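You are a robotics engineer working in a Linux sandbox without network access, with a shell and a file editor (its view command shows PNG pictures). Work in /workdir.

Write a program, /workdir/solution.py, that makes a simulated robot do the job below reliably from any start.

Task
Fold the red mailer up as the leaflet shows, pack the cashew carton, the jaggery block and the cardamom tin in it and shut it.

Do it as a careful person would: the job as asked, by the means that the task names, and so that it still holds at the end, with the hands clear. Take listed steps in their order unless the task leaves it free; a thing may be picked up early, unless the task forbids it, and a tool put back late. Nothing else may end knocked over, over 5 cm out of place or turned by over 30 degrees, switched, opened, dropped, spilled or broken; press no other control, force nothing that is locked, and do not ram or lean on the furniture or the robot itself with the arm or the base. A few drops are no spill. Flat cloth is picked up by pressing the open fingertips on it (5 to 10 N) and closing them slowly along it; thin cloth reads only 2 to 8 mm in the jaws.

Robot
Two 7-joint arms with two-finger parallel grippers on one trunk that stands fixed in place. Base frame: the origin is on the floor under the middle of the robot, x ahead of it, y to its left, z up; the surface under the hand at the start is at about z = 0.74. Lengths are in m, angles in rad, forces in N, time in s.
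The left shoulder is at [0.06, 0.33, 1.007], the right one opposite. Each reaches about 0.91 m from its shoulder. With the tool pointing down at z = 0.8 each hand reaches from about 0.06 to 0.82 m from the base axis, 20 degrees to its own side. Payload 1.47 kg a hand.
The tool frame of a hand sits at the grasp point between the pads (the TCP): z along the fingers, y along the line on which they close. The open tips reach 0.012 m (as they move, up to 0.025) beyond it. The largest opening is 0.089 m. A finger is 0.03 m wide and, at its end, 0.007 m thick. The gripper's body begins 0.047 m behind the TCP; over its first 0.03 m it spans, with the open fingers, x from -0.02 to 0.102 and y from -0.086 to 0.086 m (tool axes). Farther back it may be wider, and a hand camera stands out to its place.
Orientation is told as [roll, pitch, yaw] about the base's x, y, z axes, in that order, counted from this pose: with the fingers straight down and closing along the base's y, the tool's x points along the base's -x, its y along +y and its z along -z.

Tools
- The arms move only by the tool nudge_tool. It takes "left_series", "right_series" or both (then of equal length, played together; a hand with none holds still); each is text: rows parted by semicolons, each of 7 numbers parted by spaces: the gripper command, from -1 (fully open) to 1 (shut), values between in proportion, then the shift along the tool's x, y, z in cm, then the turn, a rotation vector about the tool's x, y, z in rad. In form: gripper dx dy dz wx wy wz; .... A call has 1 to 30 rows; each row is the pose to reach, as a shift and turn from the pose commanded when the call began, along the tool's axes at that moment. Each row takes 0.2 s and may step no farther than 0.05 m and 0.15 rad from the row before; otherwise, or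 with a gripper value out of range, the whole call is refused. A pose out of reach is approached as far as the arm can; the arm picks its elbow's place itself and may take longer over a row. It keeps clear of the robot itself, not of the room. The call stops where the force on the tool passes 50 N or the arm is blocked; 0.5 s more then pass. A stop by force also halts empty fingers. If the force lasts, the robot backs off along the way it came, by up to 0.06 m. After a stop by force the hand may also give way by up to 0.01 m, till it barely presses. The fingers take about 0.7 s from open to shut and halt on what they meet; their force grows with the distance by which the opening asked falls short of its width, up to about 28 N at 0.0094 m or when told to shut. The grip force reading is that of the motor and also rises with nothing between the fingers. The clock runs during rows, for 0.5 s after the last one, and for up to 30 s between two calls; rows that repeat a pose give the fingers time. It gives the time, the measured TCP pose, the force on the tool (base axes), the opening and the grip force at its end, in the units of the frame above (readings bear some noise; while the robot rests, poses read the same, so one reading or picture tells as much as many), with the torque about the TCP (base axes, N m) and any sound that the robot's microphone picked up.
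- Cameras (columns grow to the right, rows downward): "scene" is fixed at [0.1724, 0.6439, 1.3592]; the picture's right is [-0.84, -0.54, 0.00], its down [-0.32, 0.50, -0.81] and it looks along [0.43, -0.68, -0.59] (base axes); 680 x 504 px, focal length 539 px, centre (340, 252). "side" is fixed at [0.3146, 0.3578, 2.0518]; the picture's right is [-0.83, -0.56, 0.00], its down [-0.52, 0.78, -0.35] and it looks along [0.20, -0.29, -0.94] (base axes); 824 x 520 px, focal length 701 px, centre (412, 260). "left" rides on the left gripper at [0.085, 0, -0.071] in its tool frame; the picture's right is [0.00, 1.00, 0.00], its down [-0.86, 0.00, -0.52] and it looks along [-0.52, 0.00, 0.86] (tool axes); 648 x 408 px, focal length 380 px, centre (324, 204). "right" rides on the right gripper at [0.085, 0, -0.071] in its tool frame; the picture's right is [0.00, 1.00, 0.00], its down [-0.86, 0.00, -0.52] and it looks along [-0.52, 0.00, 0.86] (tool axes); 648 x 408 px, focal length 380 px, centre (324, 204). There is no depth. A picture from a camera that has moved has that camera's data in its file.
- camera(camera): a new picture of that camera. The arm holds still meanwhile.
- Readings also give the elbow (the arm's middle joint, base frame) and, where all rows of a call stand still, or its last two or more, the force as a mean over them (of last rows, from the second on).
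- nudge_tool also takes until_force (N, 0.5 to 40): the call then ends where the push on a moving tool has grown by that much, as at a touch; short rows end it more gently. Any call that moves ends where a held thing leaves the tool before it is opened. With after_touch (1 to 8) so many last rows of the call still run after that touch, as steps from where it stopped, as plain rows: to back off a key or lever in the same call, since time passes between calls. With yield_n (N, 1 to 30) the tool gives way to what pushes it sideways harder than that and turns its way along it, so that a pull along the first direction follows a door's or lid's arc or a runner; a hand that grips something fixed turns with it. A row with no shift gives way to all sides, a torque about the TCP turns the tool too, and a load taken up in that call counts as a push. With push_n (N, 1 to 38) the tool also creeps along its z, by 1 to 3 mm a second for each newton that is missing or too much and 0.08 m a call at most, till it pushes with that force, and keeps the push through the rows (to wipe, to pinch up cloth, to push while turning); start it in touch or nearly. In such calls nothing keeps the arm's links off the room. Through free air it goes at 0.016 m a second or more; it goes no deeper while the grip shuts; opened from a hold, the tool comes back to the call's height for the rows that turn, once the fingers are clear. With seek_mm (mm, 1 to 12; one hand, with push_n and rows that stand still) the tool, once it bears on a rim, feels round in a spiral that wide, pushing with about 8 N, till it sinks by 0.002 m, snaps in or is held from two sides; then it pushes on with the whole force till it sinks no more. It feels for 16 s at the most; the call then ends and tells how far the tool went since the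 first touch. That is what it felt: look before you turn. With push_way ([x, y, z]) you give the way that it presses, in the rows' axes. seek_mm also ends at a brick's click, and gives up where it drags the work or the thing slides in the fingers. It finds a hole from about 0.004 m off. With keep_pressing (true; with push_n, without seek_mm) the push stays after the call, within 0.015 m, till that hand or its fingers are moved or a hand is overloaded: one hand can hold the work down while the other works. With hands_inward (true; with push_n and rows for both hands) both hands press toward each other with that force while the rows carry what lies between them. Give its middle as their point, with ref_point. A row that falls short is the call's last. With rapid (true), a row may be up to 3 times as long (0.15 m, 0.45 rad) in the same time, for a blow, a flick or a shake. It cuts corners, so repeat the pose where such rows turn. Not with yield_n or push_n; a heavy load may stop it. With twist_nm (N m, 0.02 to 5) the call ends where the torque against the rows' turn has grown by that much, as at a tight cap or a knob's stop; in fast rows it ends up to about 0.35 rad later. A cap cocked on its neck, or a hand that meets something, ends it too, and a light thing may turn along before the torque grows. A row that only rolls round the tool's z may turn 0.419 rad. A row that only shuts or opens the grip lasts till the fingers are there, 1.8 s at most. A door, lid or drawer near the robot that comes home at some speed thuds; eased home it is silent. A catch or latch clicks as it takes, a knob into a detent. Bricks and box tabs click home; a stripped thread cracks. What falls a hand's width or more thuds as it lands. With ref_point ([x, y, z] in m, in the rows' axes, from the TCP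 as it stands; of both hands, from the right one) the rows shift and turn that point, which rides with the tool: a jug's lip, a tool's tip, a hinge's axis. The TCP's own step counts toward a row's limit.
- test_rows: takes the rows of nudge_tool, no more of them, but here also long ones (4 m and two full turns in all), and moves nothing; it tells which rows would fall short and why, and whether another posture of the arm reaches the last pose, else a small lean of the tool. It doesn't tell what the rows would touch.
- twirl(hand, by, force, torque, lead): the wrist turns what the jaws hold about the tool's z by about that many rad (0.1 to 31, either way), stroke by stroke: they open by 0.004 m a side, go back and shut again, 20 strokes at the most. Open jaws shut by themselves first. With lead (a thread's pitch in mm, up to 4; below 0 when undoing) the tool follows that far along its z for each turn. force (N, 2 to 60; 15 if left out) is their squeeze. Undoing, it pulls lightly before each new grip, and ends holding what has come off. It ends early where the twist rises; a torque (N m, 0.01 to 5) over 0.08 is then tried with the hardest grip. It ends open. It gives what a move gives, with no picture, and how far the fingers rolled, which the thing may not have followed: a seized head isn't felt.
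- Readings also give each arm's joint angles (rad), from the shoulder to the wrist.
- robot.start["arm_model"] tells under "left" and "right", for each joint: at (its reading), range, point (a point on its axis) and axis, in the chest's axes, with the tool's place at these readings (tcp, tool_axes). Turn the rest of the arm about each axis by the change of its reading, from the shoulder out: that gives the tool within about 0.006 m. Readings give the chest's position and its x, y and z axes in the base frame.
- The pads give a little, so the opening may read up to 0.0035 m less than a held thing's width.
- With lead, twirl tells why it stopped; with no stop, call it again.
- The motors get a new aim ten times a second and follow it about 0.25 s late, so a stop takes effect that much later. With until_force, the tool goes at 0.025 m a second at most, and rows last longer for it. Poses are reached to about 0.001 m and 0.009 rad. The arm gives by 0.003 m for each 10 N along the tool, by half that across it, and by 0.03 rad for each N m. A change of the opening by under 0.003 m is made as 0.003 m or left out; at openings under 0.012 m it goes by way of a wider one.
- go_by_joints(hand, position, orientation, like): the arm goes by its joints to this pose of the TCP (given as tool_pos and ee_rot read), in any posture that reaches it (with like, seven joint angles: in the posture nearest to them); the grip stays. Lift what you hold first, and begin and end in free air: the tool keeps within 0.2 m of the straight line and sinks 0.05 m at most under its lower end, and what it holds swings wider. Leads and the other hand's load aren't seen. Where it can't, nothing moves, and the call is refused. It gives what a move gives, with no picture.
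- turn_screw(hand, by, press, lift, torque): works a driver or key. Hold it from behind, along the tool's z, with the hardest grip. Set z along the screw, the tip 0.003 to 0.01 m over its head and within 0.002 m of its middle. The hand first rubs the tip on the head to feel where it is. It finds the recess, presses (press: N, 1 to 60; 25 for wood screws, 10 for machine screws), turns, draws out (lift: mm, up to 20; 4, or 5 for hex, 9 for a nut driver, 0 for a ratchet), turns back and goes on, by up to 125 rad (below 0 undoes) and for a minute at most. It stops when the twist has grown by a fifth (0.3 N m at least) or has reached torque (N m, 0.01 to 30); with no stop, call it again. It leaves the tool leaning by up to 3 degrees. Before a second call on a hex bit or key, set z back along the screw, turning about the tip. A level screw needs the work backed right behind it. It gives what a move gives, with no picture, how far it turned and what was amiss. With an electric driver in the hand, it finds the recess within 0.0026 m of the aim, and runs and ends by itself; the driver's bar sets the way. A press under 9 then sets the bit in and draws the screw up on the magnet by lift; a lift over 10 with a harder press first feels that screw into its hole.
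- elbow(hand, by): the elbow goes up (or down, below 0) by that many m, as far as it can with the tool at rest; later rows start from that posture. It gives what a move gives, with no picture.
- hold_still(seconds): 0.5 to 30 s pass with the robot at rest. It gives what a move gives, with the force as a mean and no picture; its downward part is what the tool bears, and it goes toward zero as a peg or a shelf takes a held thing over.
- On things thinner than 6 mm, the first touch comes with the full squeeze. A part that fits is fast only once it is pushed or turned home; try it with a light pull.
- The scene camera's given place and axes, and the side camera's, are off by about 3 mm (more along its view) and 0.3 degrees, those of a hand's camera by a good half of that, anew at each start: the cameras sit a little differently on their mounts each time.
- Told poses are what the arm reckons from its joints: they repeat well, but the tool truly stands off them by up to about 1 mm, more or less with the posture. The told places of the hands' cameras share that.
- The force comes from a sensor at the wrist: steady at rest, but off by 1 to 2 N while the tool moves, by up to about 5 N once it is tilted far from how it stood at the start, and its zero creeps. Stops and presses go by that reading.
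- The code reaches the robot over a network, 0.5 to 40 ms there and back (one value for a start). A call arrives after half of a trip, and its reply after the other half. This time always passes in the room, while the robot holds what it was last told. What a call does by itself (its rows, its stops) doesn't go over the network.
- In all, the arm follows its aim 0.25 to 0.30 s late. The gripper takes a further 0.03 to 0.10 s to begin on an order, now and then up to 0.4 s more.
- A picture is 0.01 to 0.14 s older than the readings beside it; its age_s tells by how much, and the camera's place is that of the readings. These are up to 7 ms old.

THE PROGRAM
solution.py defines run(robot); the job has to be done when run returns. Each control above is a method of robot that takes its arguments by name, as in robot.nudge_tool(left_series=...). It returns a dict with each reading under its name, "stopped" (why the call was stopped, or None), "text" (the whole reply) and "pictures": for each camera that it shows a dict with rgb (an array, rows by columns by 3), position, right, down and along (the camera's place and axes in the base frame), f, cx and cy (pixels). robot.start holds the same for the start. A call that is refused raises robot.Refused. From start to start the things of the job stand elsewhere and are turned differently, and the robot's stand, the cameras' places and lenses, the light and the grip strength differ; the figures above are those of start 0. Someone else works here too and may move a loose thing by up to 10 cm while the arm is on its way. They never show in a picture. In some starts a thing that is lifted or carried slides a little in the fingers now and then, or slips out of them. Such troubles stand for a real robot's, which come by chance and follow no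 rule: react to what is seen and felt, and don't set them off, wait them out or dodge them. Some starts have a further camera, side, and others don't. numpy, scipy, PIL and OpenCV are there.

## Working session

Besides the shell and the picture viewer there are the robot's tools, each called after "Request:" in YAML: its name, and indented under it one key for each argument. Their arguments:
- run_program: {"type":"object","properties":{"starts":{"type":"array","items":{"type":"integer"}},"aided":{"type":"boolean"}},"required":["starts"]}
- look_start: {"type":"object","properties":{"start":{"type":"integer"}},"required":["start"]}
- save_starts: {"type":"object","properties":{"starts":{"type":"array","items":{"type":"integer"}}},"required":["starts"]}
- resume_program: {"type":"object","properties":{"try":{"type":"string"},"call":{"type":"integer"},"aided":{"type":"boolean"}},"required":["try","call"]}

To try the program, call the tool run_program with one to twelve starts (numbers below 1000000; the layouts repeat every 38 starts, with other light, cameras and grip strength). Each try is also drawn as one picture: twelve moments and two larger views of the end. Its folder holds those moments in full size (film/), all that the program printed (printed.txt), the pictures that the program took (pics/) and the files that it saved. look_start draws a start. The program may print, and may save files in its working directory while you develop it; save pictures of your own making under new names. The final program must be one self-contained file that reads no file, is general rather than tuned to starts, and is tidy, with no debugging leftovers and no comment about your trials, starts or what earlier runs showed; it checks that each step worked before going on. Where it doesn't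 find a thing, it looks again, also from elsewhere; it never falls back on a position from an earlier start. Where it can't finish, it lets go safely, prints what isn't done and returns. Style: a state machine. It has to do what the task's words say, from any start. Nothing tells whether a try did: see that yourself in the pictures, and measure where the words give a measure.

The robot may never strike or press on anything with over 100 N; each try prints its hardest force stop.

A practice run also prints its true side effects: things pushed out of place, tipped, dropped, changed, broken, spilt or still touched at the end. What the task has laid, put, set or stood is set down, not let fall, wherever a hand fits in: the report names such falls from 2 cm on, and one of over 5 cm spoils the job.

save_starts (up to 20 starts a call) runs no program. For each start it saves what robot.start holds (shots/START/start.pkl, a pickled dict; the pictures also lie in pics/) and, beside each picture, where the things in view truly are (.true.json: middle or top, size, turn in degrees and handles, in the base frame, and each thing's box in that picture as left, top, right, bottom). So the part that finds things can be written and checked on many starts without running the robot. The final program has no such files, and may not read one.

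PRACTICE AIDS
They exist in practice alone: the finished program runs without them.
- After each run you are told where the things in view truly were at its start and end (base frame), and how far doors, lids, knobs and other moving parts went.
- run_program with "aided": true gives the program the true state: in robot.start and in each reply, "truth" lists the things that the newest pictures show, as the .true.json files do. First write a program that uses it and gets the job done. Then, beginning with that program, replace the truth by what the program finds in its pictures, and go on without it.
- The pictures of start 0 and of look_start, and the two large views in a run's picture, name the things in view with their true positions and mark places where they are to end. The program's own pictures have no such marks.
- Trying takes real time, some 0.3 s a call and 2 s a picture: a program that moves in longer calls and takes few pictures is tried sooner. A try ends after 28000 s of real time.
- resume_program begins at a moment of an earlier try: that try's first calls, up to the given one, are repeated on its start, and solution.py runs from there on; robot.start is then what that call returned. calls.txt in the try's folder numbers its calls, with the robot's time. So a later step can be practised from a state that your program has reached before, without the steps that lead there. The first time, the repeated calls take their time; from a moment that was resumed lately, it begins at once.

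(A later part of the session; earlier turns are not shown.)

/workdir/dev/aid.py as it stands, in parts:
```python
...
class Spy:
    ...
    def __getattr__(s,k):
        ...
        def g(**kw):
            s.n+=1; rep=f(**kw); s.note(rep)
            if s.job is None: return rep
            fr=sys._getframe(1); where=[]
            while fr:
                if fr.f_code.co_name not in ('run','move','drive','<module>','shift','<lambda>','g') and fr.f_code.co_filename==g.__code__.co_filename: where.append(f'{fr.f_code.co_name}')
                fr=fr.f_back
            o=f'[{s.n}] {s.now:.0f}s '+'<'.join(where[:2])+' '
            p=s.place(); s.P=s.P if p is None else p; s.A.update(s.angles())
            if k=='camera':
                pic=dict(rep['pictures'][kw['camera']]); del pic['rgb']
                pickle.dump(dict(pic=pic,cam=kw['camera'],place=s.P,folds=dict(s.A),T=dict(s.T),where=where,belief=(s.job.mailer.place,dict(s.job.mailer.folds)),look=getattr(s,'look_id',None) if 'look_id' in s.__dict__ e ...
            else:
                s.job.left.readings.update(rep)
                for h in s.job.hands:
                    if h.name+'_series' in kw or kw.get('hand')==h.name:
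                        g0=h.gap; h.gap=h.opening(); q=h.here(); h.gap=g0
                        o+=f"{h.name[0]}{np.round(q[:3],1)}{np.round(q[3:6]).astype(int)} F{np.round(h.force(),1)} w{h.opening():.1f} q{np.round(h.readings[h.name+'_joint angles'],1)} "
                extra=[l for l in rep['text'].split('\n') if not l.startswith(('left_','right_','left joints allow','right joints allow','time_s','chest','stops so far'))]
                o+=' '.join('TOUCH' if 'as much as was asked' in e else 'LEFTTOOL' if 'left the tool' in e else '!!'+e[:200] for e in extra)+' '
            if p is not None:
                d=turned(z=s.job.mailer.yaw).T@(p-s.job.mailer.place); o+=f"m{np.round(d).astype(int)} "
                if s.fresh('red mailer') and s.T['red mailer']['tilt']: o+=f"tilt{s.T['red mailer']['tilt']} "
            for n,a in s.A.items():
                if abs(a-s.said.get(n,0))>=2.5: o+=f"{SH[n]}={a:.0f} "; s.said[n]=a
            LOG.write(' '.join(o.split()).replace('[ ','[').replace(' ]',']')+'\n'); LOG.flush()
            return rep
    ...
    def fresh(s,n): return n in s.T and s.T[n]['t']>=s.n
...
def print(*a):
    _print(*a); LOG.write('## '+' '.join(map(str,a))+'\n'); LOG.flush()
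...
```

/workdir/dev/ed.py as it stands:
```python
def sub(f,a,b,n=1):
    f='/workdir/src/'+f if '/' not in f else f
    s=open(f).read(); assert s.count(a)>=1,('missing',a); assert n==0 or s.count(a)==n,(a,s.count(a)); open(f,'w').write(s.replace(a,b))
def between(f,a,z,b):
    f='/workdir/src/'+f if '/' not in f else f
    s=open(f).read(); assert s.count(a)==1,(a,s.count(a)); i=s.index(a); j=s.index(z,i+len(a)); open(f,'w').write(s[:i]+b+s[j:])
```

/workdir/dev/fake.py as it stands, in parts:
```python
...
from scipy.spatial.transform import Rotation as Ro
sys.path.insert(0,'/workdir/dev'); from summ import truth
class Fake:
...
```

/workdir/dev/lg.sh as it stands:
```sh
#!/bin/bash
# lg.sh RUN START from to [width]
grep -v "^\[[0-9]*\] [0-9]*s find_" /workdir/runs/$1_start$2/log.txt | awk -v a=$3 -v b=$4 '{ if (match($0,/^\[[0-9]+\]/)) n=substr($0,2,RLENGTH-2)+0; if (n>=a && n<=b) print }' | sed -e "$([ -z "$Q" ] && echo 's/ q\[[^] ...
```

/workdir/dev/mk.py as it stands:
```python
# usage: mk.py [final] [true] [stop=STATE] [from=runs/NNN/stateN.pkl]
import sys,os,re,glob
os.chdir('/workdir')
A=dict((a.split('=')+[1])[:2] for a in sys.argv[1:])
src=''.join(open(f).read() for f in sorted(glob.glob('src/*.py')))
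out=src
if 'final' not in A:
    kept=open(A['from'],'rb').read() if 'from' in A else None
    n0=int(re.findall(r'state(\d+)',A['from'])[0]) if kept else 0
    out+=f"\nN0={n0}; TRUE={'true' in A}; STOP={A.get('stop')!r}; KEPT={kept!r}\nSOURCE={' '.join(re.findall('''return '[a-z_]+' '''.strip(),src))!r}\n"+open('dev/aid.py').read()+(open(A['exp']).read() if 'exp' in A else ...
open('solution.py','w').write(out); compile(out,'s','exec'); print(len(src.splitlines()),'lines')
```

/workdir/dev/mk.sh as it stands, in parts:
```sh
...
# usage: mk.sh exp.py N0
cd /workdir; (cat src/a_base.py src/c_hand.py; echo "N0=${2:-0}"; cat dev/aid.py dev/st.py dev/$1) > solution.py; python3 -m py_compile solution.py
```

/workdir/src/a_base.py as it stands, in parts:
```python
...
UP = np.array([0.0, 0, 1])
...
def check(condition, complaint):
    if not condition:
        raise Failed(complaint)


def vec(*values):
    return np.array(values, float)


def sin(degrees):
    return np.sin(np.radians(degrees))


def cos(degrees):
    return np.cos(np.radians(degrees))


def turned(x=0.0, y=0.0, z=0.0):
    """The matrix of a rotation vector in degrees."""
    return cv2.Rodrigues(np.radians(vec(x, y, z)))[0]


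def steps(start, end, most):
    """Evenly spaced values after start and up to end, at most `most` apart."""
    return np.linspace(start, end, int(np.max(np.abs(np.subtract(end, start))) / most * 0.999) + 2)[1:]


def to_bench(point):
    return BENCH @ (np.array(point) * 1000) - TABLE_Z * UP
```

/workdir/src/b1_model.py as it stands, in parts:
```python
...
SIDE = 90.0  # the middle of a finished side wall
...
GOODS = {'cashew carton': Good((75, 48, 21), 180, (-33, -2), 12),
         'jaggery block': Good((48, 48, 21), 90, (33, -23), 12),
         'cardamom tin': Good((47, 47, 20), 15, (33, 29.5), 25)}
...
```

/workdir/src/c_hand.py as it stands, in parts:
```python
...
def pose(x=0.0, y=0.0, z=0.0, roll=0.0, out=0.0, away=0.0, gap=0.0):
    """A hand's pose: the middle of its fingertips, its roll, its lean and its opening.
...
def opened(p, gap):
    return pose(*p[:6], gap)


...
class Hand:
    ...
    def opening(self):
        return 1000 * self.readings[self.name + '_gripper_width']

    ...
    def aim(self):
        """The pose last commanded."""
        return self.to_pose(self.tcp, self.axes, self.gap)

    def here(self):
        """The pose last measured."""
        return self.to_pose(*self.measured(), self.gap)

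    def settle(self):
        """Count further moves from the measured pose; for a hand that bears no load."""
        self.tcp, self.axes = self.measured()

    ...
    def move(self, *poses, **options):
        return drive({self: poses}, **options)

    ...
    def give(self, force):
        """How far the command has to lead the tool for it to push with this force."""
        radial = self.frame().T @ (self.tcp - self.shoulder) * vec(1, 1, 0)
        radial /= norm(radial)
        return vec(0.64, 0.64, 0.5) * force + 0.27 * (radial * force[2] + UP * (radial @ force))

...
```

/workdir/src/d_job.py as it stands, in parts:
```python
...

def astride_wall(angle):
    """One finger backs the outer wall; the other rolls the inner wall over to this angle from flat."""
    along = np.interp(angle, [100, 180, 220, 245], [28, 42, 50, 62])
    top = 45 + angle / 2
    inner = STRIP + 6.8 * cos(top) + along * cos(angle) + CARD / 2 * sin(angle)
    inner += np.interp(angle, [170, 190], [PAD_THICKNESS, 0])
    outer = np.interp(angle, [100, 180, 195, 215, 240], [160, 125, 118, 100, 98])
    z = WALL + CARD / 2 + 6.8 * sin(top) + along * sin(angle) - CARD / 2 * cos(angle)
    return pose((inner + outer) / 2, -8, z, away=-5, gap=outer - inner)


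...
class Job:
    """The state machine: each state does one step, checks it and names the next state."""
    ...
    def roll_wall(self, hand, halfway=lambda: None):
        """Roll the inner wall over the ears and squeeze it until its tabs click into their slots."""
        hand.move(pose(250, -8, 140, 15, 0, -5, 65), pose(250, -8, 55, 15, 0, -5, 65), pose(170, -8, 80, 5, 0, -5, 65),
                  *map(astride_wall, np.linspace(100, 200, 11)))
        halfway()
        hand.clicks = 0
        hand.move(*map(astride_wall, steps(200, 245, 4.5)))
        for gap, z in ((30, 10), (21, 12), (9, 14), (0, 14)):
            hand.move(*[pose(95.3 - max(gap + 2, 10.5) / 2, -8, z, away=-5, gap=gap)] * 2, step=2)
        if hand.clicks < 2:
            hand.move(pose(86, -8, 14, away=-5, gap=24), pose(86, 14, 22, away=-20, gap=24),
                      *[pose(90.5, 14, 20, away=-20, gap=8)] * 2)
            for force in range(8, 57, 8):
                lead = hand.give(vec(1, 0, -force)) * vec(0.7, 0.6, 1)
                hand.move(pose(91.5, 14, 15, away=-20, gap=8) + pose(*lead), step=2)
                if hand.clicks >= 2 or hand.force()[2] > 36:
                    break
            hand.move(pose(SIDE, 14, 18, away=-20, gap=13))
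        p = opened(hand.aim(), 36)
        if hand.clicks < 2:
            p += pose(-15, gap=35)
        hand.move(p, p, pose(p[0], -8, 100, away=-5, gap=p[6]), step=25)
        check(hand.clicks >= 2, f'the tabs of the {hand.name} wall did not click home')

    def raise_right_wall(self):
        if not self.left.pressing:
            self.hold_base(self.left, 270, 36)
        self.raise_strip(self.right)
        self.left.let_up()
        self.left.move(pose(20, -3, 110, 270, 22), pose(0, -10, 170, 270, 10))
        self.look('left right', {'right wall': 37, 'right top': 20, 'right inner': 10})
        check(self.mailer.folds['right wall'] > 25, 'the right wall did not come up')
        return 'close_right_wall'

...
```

```bash
cd /workdir; dev/lg.sh 046 23 155 226 230; echo; dev/lg.sh 046 34 134 176 230
```

```text
[155] 279s park<close_right_wall r[223.6 -39.3 149.5][0 0 0] F[-0.3 0.7 -0.8] w0.0
[156] 280s park<close_right_wall r[224.1 -39.1 150.3][15 0 0] F[-0.2 0.4 -0.7] w65.1
[157] 282s close_right_wall l[89.6 1. 95.7][270 0 0] F[0.4 -0.1 0.5] w72.1
[158] 283s close_right_wall l[90.4 0.7 78.5][270 0 0] F[-0.1 -0.2 0.4] w72.1
[159] 285s touch<close_right_wall l[89.7 0.7 70.][270 0 0] F[0.6 -0.1 0.7] w72.1 TOUCH
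[160] 286s draw<close_right_wall l[89.9 0.6 70.1][270 0 0] F[0.7 -0.1 0.7] w72.1
[161] 287s push<draw l[89.6 2.7 67.9][270 0 0] F[0.6 0.2 5.9] w73.1 F=78
[162] 289s draw<close_right_wall l[89.7 2.4 62.5][270 0 -1] F[0.1 0.2 4.6] w47.6 F=87 B=84
[163] 290s push<draw l[89.6 2.8 62.2][270 0 -1] F[1.2 -0.2 6.8] w47.6
[164] 296s roll_wall<close_right_wall r[77.7 -7.1 58.8][0 0 -5] F[-0.6 0.8 1.] w69.3 rO=90 rI=100 rT=11 rbe=90
[165] 317s draw<roll_wall l[89.3 3. 57.1][270 0 -1] F[-0.1 -0.6 8.5] w25.5 F=92 B=88
[166] 318s push<draw l[89.3 2.8 57.][270 0 -1] F[-0.1 -0.5 8.3] w25.5
[167] 321s roll_wall<close_right_wall r[76.6 -7.5 15.4][0 0 -5] F[-1.3 0.3 1.1] w38.5 rI=140
[168] 323s roll_wall<close_right_wall r[80. -6.3 9.1][0 0 -5] F[2.3 0.9 0.8] w30.8 rI=134 rT=24
[169] 325s roll_wall<close_right_wall r[83.5 -7.4 11.2][1 0 -5] F[2. 0.8 -0.8] w22.4 m[0 0 -1] tilt1 rI=129 rT=38
[170] 328s roll_wall<close_right_wall r[89.1 -7.4 13.9][0 0 -5] F[2.4 1. -0.4] w10.9 m[0 0 -1] tilt1 lbe=87 rI=122 rT=56
[171] 329s roll_wall<close_right_wall r[90. -7.6 12.9][0 -1 -5] F[2.5 0.2 -0.8] w9.1 m[0 0 -1] tilt1
[172] 331s roll_wall<close_right_wall r[88.9 14.5 20.7][0 0 -20] F[-2.1 2.2 0.2] w10.9 m[-1 2 1]
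[173] 333s roll_wall<close_right_wall r[89.5 14.5 15.7][0 0 -20] F[-1.3 1.7 6.4] w9.5 m[-1 2 1]
[174] 334s roll_wall<close_right_wall r[89.6 14.3 15.1][0 0 -20] F[-2.1 2.3 11.] w9.5 m[-1 2 1] rT=60
[175] 335s roll_wall<close_right_wall r[89.7 14.2 14.5][0 0 -20] F[-1. 1.5 17.4] w9.5 m[-1 2 1] rI=118
[176] 336s roll_wall<close_right_wall r[89.5 13.7 14.][0 0 -20] F[-1.3 1.6 21.9] w9.5 m[-1 2 1] rI=112 rT=68
[177] 338s roll_wall<close_right_wall r[89.4 13.6 13.7][0 0 -20] F[-0.5 1.6 26.9] w9.5 m[-1 2 1]
[178] 339s roll_wall<close_right_wall r[89.4 13.5 13.3][0 1 -20] F[-0.3 1.1 33.5] w9.5 m[-1 2 1]
[179] 340s roll_wall<close_right_wall r[89.3 13.3 12.8][0 1 -19] F[-2.7 4.3 34.3] w9.5 m[-1 2 1] rI=107 rT=73
[180] 341s roll_wall<close_right_wall r[89.1 14. 18.][0 0 -20] F[-0.2 0.6 -0.5] w12.9 !!heard: click, click m[-1 2 0] rI=93 rT=87
[181] 344s roll_wall<close_right_wall r[89.8 -7.2 99.7][0 0 -5] F[-0.3 0.9 0.] w36.0 m[-1 2 0]
[182] 345s close_right_wall r[158.5 -70.1 199.2][0 0 -8] F[0.2 0.8 -0.5] w0.0 m[-1 2 1] L=-5
[183] 346s let_up<close_right_wall l[89.1 1.9 70.9][270 0 0] F[0.3 -0.3 -0.1] w25.2 m[-2 3 0] L=-2
[184] 348s close_right_wall l[124.5 -15. 148.5][270 25 0] F[0.5 -0.5 0.2] w0.0 m[-2 3 0]
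## >> slide_over [184] 348s
[188] 349s park<slide_over l[225. -39.9 148.8][270 25 0] F[0.7 -0.2 0.1] w0.0
[189] 352s park<slide_over l[225. -39.6 147.8][179 0 0] F[0.4 -0.2 0.4] w0.0
[190] 354s hold_right_wall<slide_over r[89.8 -7.1 100.4][0 0 -5] F[-0.3 0.7 -0.2] w39.9
[191] 357s pinch<hold_right_wall r[89.2 -7.8 35.7][0 0 -5] F[-0.3 0.3 -0.3] w9.5 m[-1 1 0]
[192] 360s carry<slide_over r[120.7 -4.3 35.9][-3 0 -5] F[0.8 0.3 2.] w9.5 m[30 0 3]
## >> raise_left_wall [192] 360s
[193] 361s park<raise_strip l[225.3 -40.3 150.1][177 0 0] F[0. -0.2 0.] w0.0 m[-2 0 0]
[194] 364s park<raise_strip l[224.6 -40.3 150.8][90 0 0] F[0.4 0.2 0.2] w0.0 m[-2 0 0]
[195] 365s stroke<pry l[257.4 0.4 15.4][90 0 0] F[-0. 0.3 -0.1] w0.0 m[-2 0 0]
[196] 366s stroke<pry l[258.2 0.4 5.9][90 0 0] F[0.3 -0.1 0.1] w0.0 m[-2 0 0]
[197] 367s touch<stroke l[257.3 0.1 0.1][90 0 0] F[0.2 -0.3 0.6] w0.0 TOUCH m[-2 0 0]
[198] 368s stroke<pry l[253.3 0.1 0.2][90 0 0] F[0.4 -0.2 0.3] w0.0 m[-2 0 0]
[199] 370s push<stroke l[244.9 0.5 0.2][91 0 0] F[9.4 0.8 0.] w0.0 m[4 1 1]
[200] 373s push<stroke l[219.7 1.4 53.4][91 0 0] F[7.5 -0.4 6.1] w0.0 m[5 2 0] lT=13 lI=38
[201] 375s raise_strip<raise_left_wall l[163.2 -0.2 49.6][90 0 0] F[2.7 -0.4 0.7] w0.0 m[-1 0 0] lbe=85 lO=12 lI=98
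[202] 377s raise_strip<raise_left_wall l[240.3 -0.2 84.6][90 0 0] F[0.3 0. 0.1] w0.0 m[-2 0 0] lO=1 lT=1 lI=47
[203] 380s raise_strip<raise_left_wall l[192.7 -8.6 85.3][0 0 0] F[0.5 -0.1 0.2] w85.1 m[-2 0 0]
[204] 384s raise_strip<raise_left_wall l[168.8 -8.2 29.7][0 0 0] F[1.4 0.3 0.1] w2.8 m[-1 0 0] lO=4 lT=7 lI=79
[205] 386s raise_strip<raise_left_wall l[105.5 -8.6 99.7][0 0 -4] F[1.9 0.4 0.3] w3.2 m[-1 2 0] tilt2 lbe=89 lO=81 lT=-3 lI=12 rI=96
[206] 389s raise_strip<raise_left_wall l[190.8 -60.2 169.4][0 0 0] F[0.9 -0. 0.1] w0.0 m[-2 1 0] tilt1 lI=42
[210] 395s roll_wall<raise_left_wall l[79.7 -8.3 58.7][0 0 -5] F[0.2 0.7 1.6] w69.3 tilt1 lO=89 lT=11 lI=102
[211] 398s roll_wall<raise_left_wall l[79.1 -8.8 14.7][0 0 -5] F[-1.9 0.1 1.2] w39.2 m[-1 -1 0] tilt1 lI=140
[212] 399s roll_wall<raise_left_wall l[79.6 -8.1 10.5][0 0 -5] F[-2.2 0.3 1.9] w30.4 tilt1 lT=24 lI=135
[213] 401s roll_wall<raise_left_wall l[84.6 -8.3 11.][0 0 -5] F[-1.8 0.6 -1.] w22.4 m[-1 0 0] tilt1 lT=38 lI=129
[214] 402s roll_wall<raise_left_wall l[90.1 -8.4 12.7][0 0 -5] F[-1.7 0.9 -2.8] w11.2 m[-1 0 0] tilt2 lT=54 lI=124
[215] 403s roll_wall<raise_left_wall l[91.4 -8.3 12.3][0 -1 -5] F[-2.3 0.3 -3.4] w9.5 m[-2 0 0] tilt2 lT=58
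[216] 405s roll_wall<raise_left_wall l[89.6 13.4 19.9][0 1 -20] F[-2. -0.5 0.1] w10.9 m[0 1 -1] tilt1 lT=54
[217] 406s roll_wall<raise_left_wall l[89.8 14. 16.9][0 0 -21] F[-2.4 -1. 11.9] w9.5 m[0 1 -1] lT=60 lI=120
[218] 408s roll_wall<raise_left_wall l[89.9 14.1 15.9][0 0 -21] F[-2.3 -0.3 18.] w9.5 m[0 1 -1] lT=67 lI=112
[219] 409s roll_wall<raise_left_wall l[89.6 14. 14.4][0 0 -20] F[-2.8 -0.7 23.1] w9.5 !!heard: click, click m[0 0 -1] lT=80 lI=100
[220] 410s roll_wall<raise_left_wall l[90.6 13.9 17.5][0 0 -20] F[0.1 0.3 -0.1] w13.3 m[0 1 0] tilt1
[221] 412s roll_wall<raise_left_wall l[91. -9. 99.][0 0 -5] F[0.5 -0.1 -0.5] w36.4 tilt1 F=89
[222] 414s release<raise_left_wall r[91.9 -16.1 105.5][0 0 -5] F[0.6 0.9 -0.1] w29.7 rT=83
[223] 416s raise_left_wall l[101.6 -71.1 199.1][0 0 -8] F[0.4 -0.2 0.1] w0.0 r[100.8 -69.6 200.5][0 0 -8] F[0.2 0.6 -0.3] w0.0 m[0 -1 -1]
## >> pack [226] 416s

[134] 255s push<stroke r[248.6 -0.5 -0.2][91 -1 0] F[14.1 -3.8 5.3] w0.0
[135] 259s push<stroke r[224.2 0.1 51.9][90 0 0] F[3.9 0.1 1.7] w0.0 rT=14 rI=38
[136] 261s raise_strip<raise_right_wall r[162. -0.4 49.1][90 0 0] F[2.5 -0.8 0.8] w0.0 rO=10 rI=99
[137] 263s raise_strip<raise_right_wall r[240. 0.3 83.9][90 0 0] F[0.7 -0. 0.] w0.0 rO=1 rT=1 rI=47
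[138] 266s raise_strip<raise_right_wall r[192. -8.6 83.9][0 0 0] F[0.1 0.2 0.] w84.8
[139] 270s raise_strip<raise_right_wall r[167.5 -8.7 29.2][0 0 0] F[-1. 1.5 0.2] w2.7 rO=4 rT=6 rI=80
[140] 272s raise_strip<raise_right_wall r[105.1 -9. 98.1][0 0 -4] F[1.9 1.4 -1.] w2.7 rO=81 rT=-3 rI=12
[141] 275s raise_strip<raise_right_wall r[190.3 -61.1 168.9][0 0 0] F[0.5 0.1 -0.1] w0.0 rI=44
[142] 276s let_up<raise_right_wall l[21.4 -5. 17.4][270 22 -1] F[0.6 -0.7 -1.1] w30.4 LEFTTOOL m[1 1 0]
[143] 277s let_up<raise_right_wall l[25.3 -4. 23.5][270 22 -1] F[0.4 -0.6 -0.9] w30.4 m[1 1 0]
[144] 279s raise_right_wall l[-0.6 -9.9 169.1][270 10 0] F[0.2 -0.4 -0.4] w0.0 m[1 1 0] rO=36 rT=1
## >> close_right_wall [147] 279s
[148] 280s park<close_right_wall r[225.4 -39.6 147.8][0 0 0] F[0.5 -0. 0.] w0.0
[149] 281s park<close_right_wall r[224.8 -40.4 150.5][15 0 0] F[0.4 0.3 0.] w64.8
[150] 283s close_right_wall l[89.5 -0.1 94.2][270 0 0] F[0.2 -0.2 -0.2] w72.1
[151] 284s close_right_wall l[89.5 0.1 77.7][270 0 0] F[0.1 -0.2 -0.2] w72.1
[152] 285s touch<close_right_wall l[89.7 0.2 69.5][270 0 0] F[0.3 -0.5 0.5] w72.1 TOUCH
[153] 286s draw<close_right_wall l[89.7 0.3 69.5][270 0 0] F[0.4 -0.6 0.4] w72.1
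[154] 288s push<draw l[89.5 1.3 65.4][270 0 -1] F[0.1 -0.4 4.8] w73.6 F=80 B=78
[155] 295s draw<close_right_wall l[89.5 1.7 60.9][270 0 0] F[0.5 -0.2 4.7] w46.4 F=89 B=85 L=-3
[156] 296s push<draw l[89.3 2.6 60.3][270 0 -1] F[0.2 -0.2 6.4] w46.4
[157] 301s roll_wall<close_right_wall r[78.9 -9.5 59.6][0 0 -5] F[0.1 0.5 1.8] w69.5 rO=90 rbe=90 rT=11 rI=101
[158] 313s draw<roll_wall l[89.1 2.5 55.1][270 0 0] F[0.3 -1. 9.1] w25.2 F=92 B=89
[159] 315s push<draw l[89.1 2.5 55.1][270 0 0] F[0.4 -0.9 9.] w25.2
[160] 317s roll_wall<close_right_wall r[78.4 -9.4 16.4][0 0 -5] F[-1.7 -0.4 1.9] w39.6 rI=140
[161] 319s roll_wall<close_right_wall r[79.2 -9.3 10.5][0 0 -5] F[-2.4 -0.1 1.3] w30.8 LEFTTOOL rT=24 rI=135
[162] 320s roll_wall<close_right_wall r[79.1 -8.5 10.][0 0 -5] F[-1.5 -1.4 0.9] w30.8
[163] 322s roll_wall<close_right_wall r[83.7 -7.9 11.7][0 0 -5] F[-0.3 0.4 -0.7] w21.9 tilt1 rT=38 rI=129
[164] 324s roll_wall<close_right_wall r[89.5 -8.2 13.2][0 0 -5] F[-1.1 -0.2 -1.1] w11.2 m[1 0 0] tilt1 rT=54 rI=124
[165] 325s roll_wall<close_right_wall r[90.6 -7.9 12.9][0 0 -5] F[-1.4 -0.2 -2.3] w9.2 m[1 0 0] tilt1 rT=58
[166] 327s roll_wall<close_right_wall r[90.3 13.9 19.3][-1 0 -20] F[-0.2 -2.2 0.4] w11.6 m[2 4 2] rT=54
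[167] 328s roll_wall<close_right_wall r[90.9 14.5 17.4][0 0 -21] F[1.3 -3.3 9.2] w10.4 m[1 4 2] lW=-1 rT=58 rI=121
[168] 330s roll_wall<close_right_wall r[91. 14.6 17.][0 0 -21] F[0.9 -2.2 13.] w10.4 m[1 4 2]
[169] 331s roll_wall<close_right_wall r[91. 14.5 16.6][0 0 -21] F[2.6 -2.7 19.2] w10.4 m[1 4 2] rT=61
[170] 332s roll_wall<close_right_wall r[91. 14.4 16.1][0 0 -21] F[0.8 -0.6 22.6] w10.4 m[1 4 2] rT=65 rI=115
[171] 333s roll_wall<close_right_wall r[90.8 14.7 15.5][0 0 -20] F[1.9 -0.5 27.5] w10.4 m[1 4 2] rT=68 rI=112
[172] 334s roll_wall<close_right_wall r[90.8 14.6 15.2][0 1 -20] F[2. -0.7 33.4] w10.4 m[1 4 2]
[173] 335s roll_wall<close_right_wall r[90.9 14.4 14.7][0 1 -20] F[2.1 -1.1 39.7] w10.4 m[1 4 2]
[174] 337s roll_wall<close_right_wall r[89.7 14.1 18.4][0 0 -20] F[-1. 0.4 -0.1] w13.3 m[1 4 2] rT=63
[175] 339s roll_wall<close_right_wall r[74.7 -8.7 100.3][0 0 -5] F[0.4 -0.5 -0.1] w71.2 m[0 5 2] tilt1 rO=51 rbe=86 rT=38 rI=77
## close_right_wall: the tabs of the right wall did not click home
[176] 340s release<let_go r[74.3 -12.2 144.5][0 0 -5] F[0.5 -0. -0.3] w88.7 m[0 5 2] tilt1 L=-5
```

```bash
cd /workdir && dev/lg.sh 046 23 230 312 250
```

```text
[230] 425s park<pack l[223.2 -39.3 150.5][147 0 -4] F[0.3 -0.3 -0.1] w0.0
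[231] 429s park<pack l[223.8 -39.2 149.9][270 0 0] F[0.2 -0.1 -0.1] w0.0
[232] 431s pack l[188.9 -14.5 169.9][270 30 0] F[0.3 -0.5 0.4] w0.0
[233] 434s pick<pack r[392.9 61.2 95.][95 -12 1] F[0.3 0.8 0.1] w88.9
[235] 435s pick<pack r[404.7 60.2 38.5][95 -12 1] F[0.1 0.8 0.] w88.9
[236] 437s pick<pack r[409.1 60.1 16.4][95 -12 1] F[0.4 1. 0.1] w88.9
[237] 438s pick<pack r[409.3 59.2 17.2][95 -12 1] F[0.2 0.9 -0.7] w47.3
[238] 442s pack r[203.9 -40.3 104.7][0 0 -12] F[0.3 0.7 -0.8] w47.3
[241] 444s pack r[-24.4 -10.8 102.7][0 9 -12] F[0.4 1.1 -0.6] w47.3
[242] 446s set_down<pack r[-34.4 -2.2 43.3][0 9 -12] F[0.1 0.7 -0.3] w47.3
[243] 448s set_down<pack r[-34.4 -2.5 17.8][0 8 -12] F[0.2 0.9 -0.4] w47.3
[244] 448s set_down<pack r[-35.6 -3.1 19.4][0 8 -12] F[0.2 0.9 -0.1] w56.3
[245] 450s set_down<pack r[-20.2 -24.3 115.1][0 8 -12] F[0.3 0.9 -0.2] w56.3
## >> pack [245] 450s
[246] 452s park<pack r[224.1 -40.3 148.9][0 9 -12] F[0.1 1. -0.1] w56.3
[247] 454s park<pack r[225.1 -40.3 149.][0 0 0] F[0.3 0.6 0.] w88.9
[248] 455s park<pack l[224.2 -40.4 149.9][270 30 0] F[0.5 0.1 -0.1] w0.0
[249] 456s park<pack l[224.3 -39.6 150.5][270 0 0] F[0.4 -0.2 0.1] w0.0
[250] 457s pack l[188.8 -15.1 170.5][270 30 0] F[0.4 -0.4 0.3] w0.0
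[251] 459s pick<pack r[414.5 136.6 94.3][-2 1 -12] F[-0.1 1.1 -0.4] w88.9
[253] 460s pick<pack r[414.8 146.8 39.5][-2 1 -12] F[0.4 0.9 0.] w88.9
[254] 463s pick<pack r[414. 150.6 18.8][-2 1 -12] F[0.4 0.8 -0.1] w88.9
[255] 465s pick<pack r[414. 150.6 18.6][-2 1 -12] F[0.1 0.7 -1.1] w47.9
[256] 468s pack r[203.6 -40.9 106.7][0 0 -12] F[0.4 1.1 -0.9] w47.9
[259] 470s pack r[21.5 -22.2 104.6][0 -8 -12] F[0.1 0.5 -0.5] w47.9
[260] 472s set_down<pack r[33.9 -23.1 42.2][0 -9 -12] F[0.3 0.7 -1.1] w47.9
[261] 473s set_down<pack r[33.4 -23.2 16.4][0 -9 -12] F[0.7 0.4 -0.6] w47.9
[262] 474s set_down<pack r[34.1 -23. 16.6][0 -9 -12] F[0.3 0.7 -0.2] w56.3
[263] 476s set_down<pack r[19. -43.8 112.8][0 -9 -12] F[0.4 0.9 -0.6] w56.3 m[0 -1 1]
## >> pack [263] 476s
[264] 477s park<pack r[225.3 -41.1 151.][0 -8 -12] F[0.2 0.8 -0.5] w56.3
[265] 478s park<pack r[224.5 -41.1 150.5][0 0 0] F[0.3 0.6 -0.2] w88.9
[266] 479s park<pack l[223.8 -39.7 149.9][270 30 0] F[0.4 0. 0.5] w0.0
[267] 481s park<pack l[224. -39.4 150.1][270 0 0] F[0.2 -0.1 -0.2] w0.0
[268] 482s pack l[189.2 -14.4 170.1][270 30 0] F[0.7 -0.4 -0.2] w0.0
[269] 484s pick<pack r[407.3 -72.4 91.5][2 -1 -25] F[0.2 0.9 -0.1] w88.9
[271] 487s pick<pack r[408. -47.5 39.][2 -1 -25] F[0.4 0.7 -0.1] w88.9
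[272] 489s pick<pack r[407.9 -38.4 19.1][2 -1 -25] F[0.2 0.8 -0.2] w88.9
[273] 490s pick<pack r[408.8 -38.7 19.6][2 -1 -25] F[0.2 0.8 -0.8] w47.3
[274] 493s pack r[205.8 -40.1 106.2][0 0 -25] F[0.4 0.8 -0.5] w47.3
[277] 495s pack r[24.3 -10.4 101.8][0 -8 -25] F[0.2 0.8 0.2] w47.3
[278] 497s set_down<pack r[34. 29.1 41.6][0 -8 -25] F[0.1 0.2 -0.5] w47.3
[279] 498s set_down<pack r[34.9 29.6 16.][0 -9 -25] F[0. 0.7 -0.5] w47.3
[280] 499s set_down<pack r[36.4 29.9 15.8][0 -8 -25] F[0.2 0.6 -0.2] w54.9
[281] 501s set_down<pack r[21.6 -12. 105.6][0 -8 -25] F[0. 0.6 -0.4] w54.9
## >> pack [281] 501s
## >> fold_lid [281] 501s
[282] 502s park<fold_lid l[224.7 -39.8 150.1][270 30 0] F[0.5 -0.3 0.1] w0.0
[283] 506s park<fold_lid l[224.5 -39.7 149.8][127 7 0] F[0.3 0.2 0.3] w47.6
[284] 508s park<fold_lid l[224.1 -40.3 150.5][90 0 0] F[0.5 0. -0.1] w60.9
[285] 511s park<fold_lid r[224.8 -40.7 150.6][0 -9 -25] F[0.4 0.5 -0.2] w54.9
[286] 514s park<fold_lid r[224.5 -40.6 150.9][90 0 0] F[0.4 0.6 -0.2] w60.9
[287] 515s both<fold_lid l[173.8 47.6 171.7][90 15 0] F[0.5 0. 0.3] w60.9 r[174.4 46.7 171.1][90 15 0] F[0.3 0.4 -0.3] w60.9
[288] 518s both<fold_lid l[123.6 60.1 141.7][90 15 0] F[-1.5 -0.2 -0.3] w2.8 r[124.2 58.8 141.6][90 15 0] F[-1.8 0.8 -0.1] w2.8 m[0 1 0]
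[289] 522s both<fold_lid l[77.1 78.2 141.8][187 -2 -15] F[-1.8 0.2 -0.1] w3.2 r[77.5 77.8 141.9][187 -2 -15] F[-2.4 0.8 0.8] w3.2 m[-1 61 -1] rW=96 lW=98
[290] 524s both<fold_lid l[77. -20.5 91.5][187 -2 -60] F[-0.1 1.7 0.5] w2.8 r[78.8 -20.3 91.5][187 -2 -60] F[-0.2 0.9 2.9] w3.2 m[0 2 0] B=91 L=43
[291] 527s off_wing<fold_lid r[160.3 -46.4 160.5][180 0 -5] F[-0.1 0.6 -0.4] w0.0 m[0 3 0] rW=88
[292] 530s fold_lid r[122.4 -54.3 182.][225 90 0] F[0.6 0.4 -0.2] w50.0 m[0 3 0]
[293] 533s fold_lid r[53.2 -52.7 182.9][225 90 0] F[0.3 1. 2.5] w3.2 m[0 2 0]
[294] 537s off_wing<fold_lid l[159.5 -44.9 160.5][180 0 -5] F[0.5 -0.1 -0.1] w0.0 m[-1 1 0] lW=88
[295] 540s back_up_mailer<fold_lid l[-0.2 99.3 45.][180 42 20] F[0.1 -0.6 -0.3] w0.0 m[-1 1 0]
[296] 541s back_up_mailer<fold_lid l[-0.2 75.6 45.9][180 42 20] F[0.6 0. 0.2] w0.0 m[-1 1 0]
[297] 546s fold_lid r[53. -54.2 101.9][120 90 0] F[-0.1 0.1 0.] w3.2 m[-1 3 1] tilt1 L=51 K=96
[298] 550s wait<fold_lid m[-1 3 0] tilt1
[299] 552s fold_lid r[52.6 -56.3 155.3][174 90 0] F[-0.4 0.6 -0.4] w2.8 m[-1 1 0] L=37 K=58
[300] 554s release<fold_lid r[113.5 -55.9 155.4][174 90 0] F[0.1 0.4 -0.1] w22.7 m[-1 1 0]
[301] 556s fold_lid r[110.9 -24.9 205.4][130 45 0] F[0. 0.6 -0.2] w54.9 m[-1 1 0]
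## >> shut_lid [301] 556s
[302] 558s shut_lid r[5.5 -20.4 201.5][90 10 0] F[0. 0.3 -0.3] w54.9 m[-1 1 0] K=55
[303] 564s shut_lid r[5.7 -33.8 97.][90 10 -15] F[0.8 1. 3.4] w35.3 m[1 -4 0] L=66 K=120
[304] 565s shut_lid r[0.2 -29.6 150.8][90 11 0] F[0.2 0.8 0.3] w0.0 m[1 -2 0] K=105
[305] 566s shut_lid r[-0.5 -34.5 93.4][90 10 0] F[0.3 -0.1 2.] w0.0 m[1 -2 0] L=77 K=101
[306] 569s touch<shut_lid r[-0. -33.3 86.9][90 10 -1] F[-0.2 0.5 2.4] w0.0 TOUCH m[1 -2 0] L=82 K=97
[307] 570s shut_lid r[0.6 -34.1 166.1][90 10 0] F[0.2 0.9 -0.5] w0.0 m[1 -2 0]
[308] 573s shut_lid l[124.8 -14.7 150.5][270 25 0] F[0.6 -0.1 0.5] w0.0 r[100.2 -70.4 199.5][0 0 -8] F[-0.3 0.7 -0.3] w0.0 m[1 -2 0]
## shut_lid: the lid is not down
[312] 575s release<let_go r[98.8 -74.6 244.4][0 0 -8] F[-0. 1.1 -0.6] w19.9
```

```bash
cd /workdir && python3 - <<'E'
import pickle,glob,numpy as np
exec(open('src/a_base.py').read())
for f in sorted(glob.glob('runs/046_start23/cam0[23]*.pkl')):
    d=pickle.load(open(f,'rb')); P=d['place']; o=f[-8:-4]+' '+d['cam']
    if int(f[-8:-4])<255 or int(f[-8:-4])>312: continue
    for n in ('cashew carton','jaggery block','cardamom tin'):
        t=d['T'][n]; o+=f" {n[:3]}@{t['t']} {np.round(turned(z=P[2]).T@(to_bench(t['centre'])-vec(*P[:2],0)),1)} {t['yaw']+90-P[2]:.0f}"
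    print(o)
E
python3 - <<'E'
import sys; sys.path.insert(0,'/workdir/dev')
from ed import *
sub('/workdir/dev/mk.py',"    out+=f","    n0=int(A.get('n0',n0))\n    out+=f")
sub('/workdir/dev/aid.py',"            for n,a in s.A.items():\n","""            for n in GOODS:
                if s.fresh(n) and s.P is not None:
                    q=turned(z=s.P[2]).T@(to_bench(s.T[n]['centre'])-vec(*s.P[:2],0))
                    if norm(q[:2])<110 and q[2]<60 and norm(q-s.said.get(n,0))>1.5: o+=f"{n[:3]}{np.round(q).astype(int)}{(s.T[n]['yaw']+135-s.P[2])%90-45:.0f} "; s.said[n]=q
            for n,a in s.A.items():
""")
E
cat > dev/x2.py <<'E'

def close_right_wall(self):
    hand=self.right; spy=hand.robot; hand.gap=0; hand.settle()
    def say(t):
        A=spy.A; O,T,I=A['right wall'],A['right top'],A['right inner']
        x=93.3+68*cos(O)+6.8*cos(O+T); z=1.35+68*sin(O)+6.8*sin(O+T)
        print(f"{t}: O{O:.1f} T{T:.1f} I{I:.1f} top {x:.1f},{z:.1f} foot {x+66.9*cos(O+T+I):.1f},{z+66.9*sin(O+T+I):.1f} w{hand.opening():.1f} p{np.round(hand.here()[:3],1)} F{np.round(hand.force())} c{hand.clicks} FB {A['front']:.0f} {A['back']:.0f}")
    hand.move(pose(90,-8,14,away=-5,gap=0)); say('squeeze')
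    hand.move(pose(86, -8, 14, away=-5, gap=24), pose(86, 14, 22, away=-20, gap=24),*[pose(89.5, 14, 20, away=-20, gap=13)] * 2); say('13')
    for force in range(8, 49, 8):
        lead = hand.give(vec(1, 0, -force)) * vec(0.7, 0.6, 1)
        hand.move(pose(90, 14, 15, away=-20, gap=13) + pose(*lead), step=2); say(force)
        if hand.clicks >= 2 or hand.force()[2] > 33: break
    for g in (8,13,0):
        hand.move(*[opened(hand.aim(),g)]*2); say(f'gap{g}')
    return 'done'
Job.close_right_wall=close_right_wall
E
python3 dev/mk.py true from=runs/046_start34/state147.pkl n0=165 exp=dev/x2.py; sed -n 164,167p runs/046_start34/calls.txt | cut -c1-150
```

```text
0257 left cas@257 [-36.1  -0.8  13. ] -89 jag@257 [202.6 -41.6 108. ] 180 car@257 [407.4 -37.8  18. ] 178
0258 scene cas@258 [-36.1  -0.8  13. ] -89 jag@258 [202.6 -41.6 108. ] 180 car@258 [407.4 -37.8  18. ] 178
0270 right cas@270 [-36.4  -0.6  13. ] -89 jag@270 [ 33.2 -22.5  13. ] 179 car@270 [407.1 -37.8  18. ] 178
0275 left cas@275 [-36.1  -0.8  13. ] -89 jag@275 [ 33.5 -22.7  13. ] 179 car@275 [204.5 -42.7 108. ] 180
0276 scene cas@276 [-36.1  -0.8  13. ] -89 jag@276 [ 33.5 -22.7  13. ] 179 car@276 [204.5 -42.7 108. ] 180
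0309 left cas@309 [-36.5  -5.3  13. ] -89 jag@309 [ 33.6 -32.6  13. ] 179 car@309 [34.8 22.5 13. ] 177
0310 right cas@310 [-36.5  -5.3  13. ] -89 jag@310 [ 33.6 -32.6  13. ] 179 car@310 [34.8 22.5 13. ] 177
0311 scene cas@311 [-36.5  -5.3  13. ] -89 jag@311 [ 33.6 -32.6  13. ] 179 car@311 [34.8 22.5 13. ] 177
960 lines
164 323.6 s nudge_tool
165 324.8 s nudge_tool
166 326.9 s nudge_tool
167 328.4 s nudge_tool
```

Request:
resume_program:
  try: "046_start34"
  call: 165
  aided: true

```text
start 34: the program ran to its end; ended at 336 s after 11 calls; force stops 0; side effects: parcel left front ear is still touched; parcel left back ear is still touched; parcel right side is still touched; parcel right roll is still touched; parcel right inner is still touched; parcel left dust is still touched; picture: runs/047_start34/film.png
truly, at the start (base frame, m): red mailer middle [0.477, 0.179, 0.741], turned -17.0 degrees; cashew carton middle [0.581, -0.226, 0.758], turned 168.0 degrees; red mailer inside top [0.478, 0.183, 0.743], turned -17.0 degrees; jaggery block middle [0.595, -0.132, 0.758], turned 175.0 degrees; cardamom tin middle [0.567, -0.32, 0.758], turned 171.0 degrees; red mailer front wall middle [0.449, 0.09, 0.741], turned to 0.0 degrees (shut 90.0, open 0.0); red mailer left outer wall middle [0.355, 0.217, 0.741], turned to -0.0 degrees (shut 90.0, open 0.0); red mailer left front ear middle [0.338, 0.126, 0.741], turned to -0.0 degrees (shut 90.0, open 0.0); red mailer back wall middle [0.505, 0.268, 0.741], turned to -0.0 degrees (shut 90.0, open 0.0); red mailer left wall top middle [0.32, 0.228, 0.741], turned to -0.0 degrees (shut 90.0, open 0.0); red mailer left back ear middle [0.393, 0.301, 0.741], turned to 0.0 degrees (shut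 90.0, open 0.0); red mailer left inner wall middle [0.285, 0.239, 0.741], turned to -0.0 degrees (shut 90.0, open 0.0); red mailer right outer wall middle [0.598, 0.14, 0.741], turned to -0.0 degrees (shut 90.0, open 0.0); red mailer right front ear middle [0.56, 0.056, 0.741], turned to -0.0 degrees (shut 90.0, open 0.0); goods board middle [0.581, -0.226, 0.744], turned 171.0 degrees; red mailer right back ear middle [0.615, 0.231, 0.741], turned to 0.0 degrees (shut 90.0, open 0.0)
truly, at the end (base frame, m): red mailer middle [0.487, 0.168, 0.741], turned -84.0 degrees; cashew carton middle [0.581, -0.226, 0.758], turned 168.0 degrees; red mailer inside top [0.491, 0.168, 0.743], turned -84.0 degrees; jaggery block middle [0.595, -0.132, 0.758], turned 175.0 degrees; cardamom tin middle [0.567, -0.32, 0.758], turned 171.0 degrees; red mailer right inner wall middle [0.495, 0.082, 0.778], turned to 108.3 degrees (shut 90.0, open 0.0); red mailer right outer wall middle [0.496, 0.075, 0.776], turned to 89.8 degrees (shut 90.0, open 0.0); red mailer right front ear middle [0.464, 0.075, 0.774], turned to 89.6 degrees (shut 90.0, open 0.0); red mailer right wall top middle [0.496, 0.078, 0.811], turned to 69.7 degrees (shut 90.0, open 0.0); red mailer right back ear middle [0.528, 0.081, 0.774], turned to 89.6 degrees (shut 90.0, open 0.0); red mailer left front ear middle [0.446, 0.257, 0.774], turned to 84.0 degrees (shut 90.0, open 0.0); red mailer left back ear middle [0.51, 0.263, 0.774], turned to 84.0 degrees (shut 90.0, open 0.0); red mailer left lid wing middle [0.54, 0.281, 0.867], turned to -1.3 degrees (shut 90.0, open 0.0); red mailer left outer wall middle [0.474, 0.294, 0.742], turned to 0.7 degrees (shut 90.0, open 0.0); red mailer front wall middle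 [0.429, 0.162, 0.775], turned to 91.2 degrees (shut 90.0, open 0.0); red mailer left wall top middle [0.471, 0.332, 0.742], turned to 0.0 degrees (shut 90.0, open 0.0)
truly, parts that move: red mailer front wall turns from 90 (shut) to 0 (open) degrees: 0 at the start, 0 to 137.9 on the way, 91.2 at the end; red mailer left outer wall turns from 90 (shut) to 0 (open) degrees: -0 at the start, -0 to 1.9 on the way, 0.7 at the end; red mailer left front ear turns from 90 (shut) to 0 (open) degrees: -0 at the start, -6.1 to 153.2 on the way, 84 at the end; red mailer back wall turns from 90 (shut) to 0 (open) degrees: -0 at the start, -0 to 89.2 on the way, 89.2 at the end; red mailer left wall top turns from 90 (shut) to 0 (open) degrees: -0 at the start, -0 to -0 on the way, 0 at the end; red mailer left back ear turns from 90 (shut) to 0 (open) degrees: 0 at the start, -6.8 to 148.5 on the way, 84 at the end; red mailer left inner wall turns from 90 (shut) to 0 (open) degrees: -0 at the start, -0 to -0 on the way, -0 at the end; red mailer right outer wall turns from 90 (shut) to 0 (open) degrees: -0 at the start, -0.3 to 90.5 on the way, 89.8 at the end
>> close_right_wall [165] 321s
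squeeze: O90.4 T58.1 I121.4 top 87.0,72.9 foot 86.9,6.0 w10.0 p[90.5 -8.4 13.3] F[ 1. -1. -6.] c0 FB 91 90
13: O90.4 T47.2 I125.8 top 87.8,73.9 foot 80.1,7.5 w16.3 p[89.2 14.  20.9] F[ 3. -1.  1.] c0 FB 91 90
8: O90.4 T52.5 I122.7 top 87.4,73.5 foot 82.3,6.7 w14.8 p[90.  14.1 17.6] F[ 4. -1.  8.] c0 FB 91 90
16: O90.4 T53.4 I122.0 top 87.3,73.4 foot 82.4,6.6 w14.8 p[90.1 14.1 17.1] F[ 5. -2. 13.] c0 FB 91 90
24: O90.4 T54.1 I121.4 top 87.3,73.3 foot 82.5,6.6 w14.8 p[90.1 14.4 16.8] F[ 5. -2. 18.] c0 FB 91 90
32: O90.0 T62.3 I113.5 top 87.3,72.5 foot 82.4,5.8 w15.1 p[90.  13.9 15.4] F[ 4.  0. 22.] c0 FB 91 90
40: O89.7 T70.0 I105.8 top 87.3,71.7 foot 82.0,5.0 w15.1 p[90.  13.9 14.6] F[ 3.  1. 27.] c0 FB 91 90
48: O89.7 T70.1 I105.7 top 87.3,71.7 foot 82.0,5.0 w15.1 p[90.  13.8 14.4] F[ 3.  1. 32.] c0 FB 91 90
gap8: O89.7 T69.9 I106.1 top 87.3,71.7 foot 82.3,5.0 w15.6 p[90.2 13.6 14.4] F[ 3.  2. 33.] c0 FB 91 90
gap13: O89.9 T69.6 I108.1 top 87.0,71.7 foot 84.2,4.9 w14.5 p[90.4 13.6 14.3] F[ 7.  0. 33.] c0 FB 91 92
gap0: O89.8 T69.7 I108.3 top 87.2,71.7 foot 84.6,4.9 w13.3 p[90.9 13.2 14.1] F[ 7. -0. 35.] c0 FB 91 92
The mailer is folded, packed and shut.
end F=91 B=92 L=1 lfe=84 lbe=84 lO=1 lT=0 lI=-0 lW=-1 rO=90 rfe=90 rbe=90 rT=70 K=-0 rI=108 rW=-0
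```

```bash
cd /workdir && python3 - <<'E'
import sys; sys.path.insert(0,'dev')
from ed import *
H='c_hand.py'; J='d_job.py'
sub(J,"return pose((inner + outer) / 2, -8, z, away=-5, gap=outer - inner)","return at_wall((inner + outer) / 2, z + 4, outer - inner)")
sub(J,"def astride_wall(angle):",'''def at_wall(x, z, gap):
    """Over a side wall, leaning so that the palm can press on its top."""
    return pose(x, 14, z, away=-20, gap=gap)


def astride_wall(angle):''')
between(J,"        hand.move(pose(250, -8, 140, 15, 0, -5, 65)","    def raise_right_wall","""        hand.move(at_wall(250, 140, 65) + pose(roll=15), at_wall(250, 59, 65) + pose(roll=15), at_wall(170, 84, 65),
                  *map(astride_wall, np.linspace(100, 200, 11)))
        halfway()
        hand.clicks = 0
        hand.move(*map(astride_wall, steps(200, 245, 4.5)))
        hand.pinching = True
        for gap in (30, 21, 9, 0):
            hand.move(*[at_wall(95.3 - max(gap + 2, 10.5) / 2, 15, gap)] * 2, step=2)
        self.press_tabs(hand)
        p = at_wall(SIDE, 18, 36) if hand.clicks >= 2 else at_wall(SIDE - 15, 18, 71)
        hand.pinching = False
        hand.move(at_wall(SIDE, 18, 13), step=5)
        hand.move(p, p, p + pose(0, -20, 85), step=25)
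        check(hand.clicks >= 2, f'the tabs of the {hand.name} wall did not click home')

    def press_tabs(self, hand):
        \"\"\"The palm presses on the wall while the fingers work its foot to and fro over the slots.\"\"\"
        lead = 0
        for force, gap in [(15, 0), (30, 0), (32, 0), (32, 13), (20, 13), (32, 13), (32, 0), (20, 0), (36, 0)] * 2:
            if hand.clicks >= 2:
                return
            lead = np.clip(lead + 1.3 * (force - hand.force()[2]), 0, 60)
            hand.move(*[at_wall(SIDE, 15, gap) + pose(*hand.give(-lead * UP) * vec(0.7, 0.6, 1))] * 2, step=2)

""")
E
sed -n '/def set_down/,/def pack/p' src/d_job.py; python3 dev/mk.py true && timeout 100 python3 dev/fake.py 4 34
```

```text
    def set_down(self, p):
        hand = self.right
        hand.move(p + pose(z=26), step=15)
        hand.move(p, step=5, until_force=4)
        hand.loaded = False
        p = opened(hand.here(), p[6] + 13) + pose(z=1)
        hand.move(p, p)
        hand.move(drawn_back(p, 100), step=20)

    def pack(self):
967 lines
4 [-241.  604.   41.]->[-270.  510.    0.] bulge -30 [-270.  510.    0.]->[-240.  510.    4.] bulge 0 cas cas jag jag 4
34 [-179.  477.   72.]->[-170.  480.    0.] bulge 0 [-170.  480.    0.]->[-150.  480.    4.] bulge 0 4
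```

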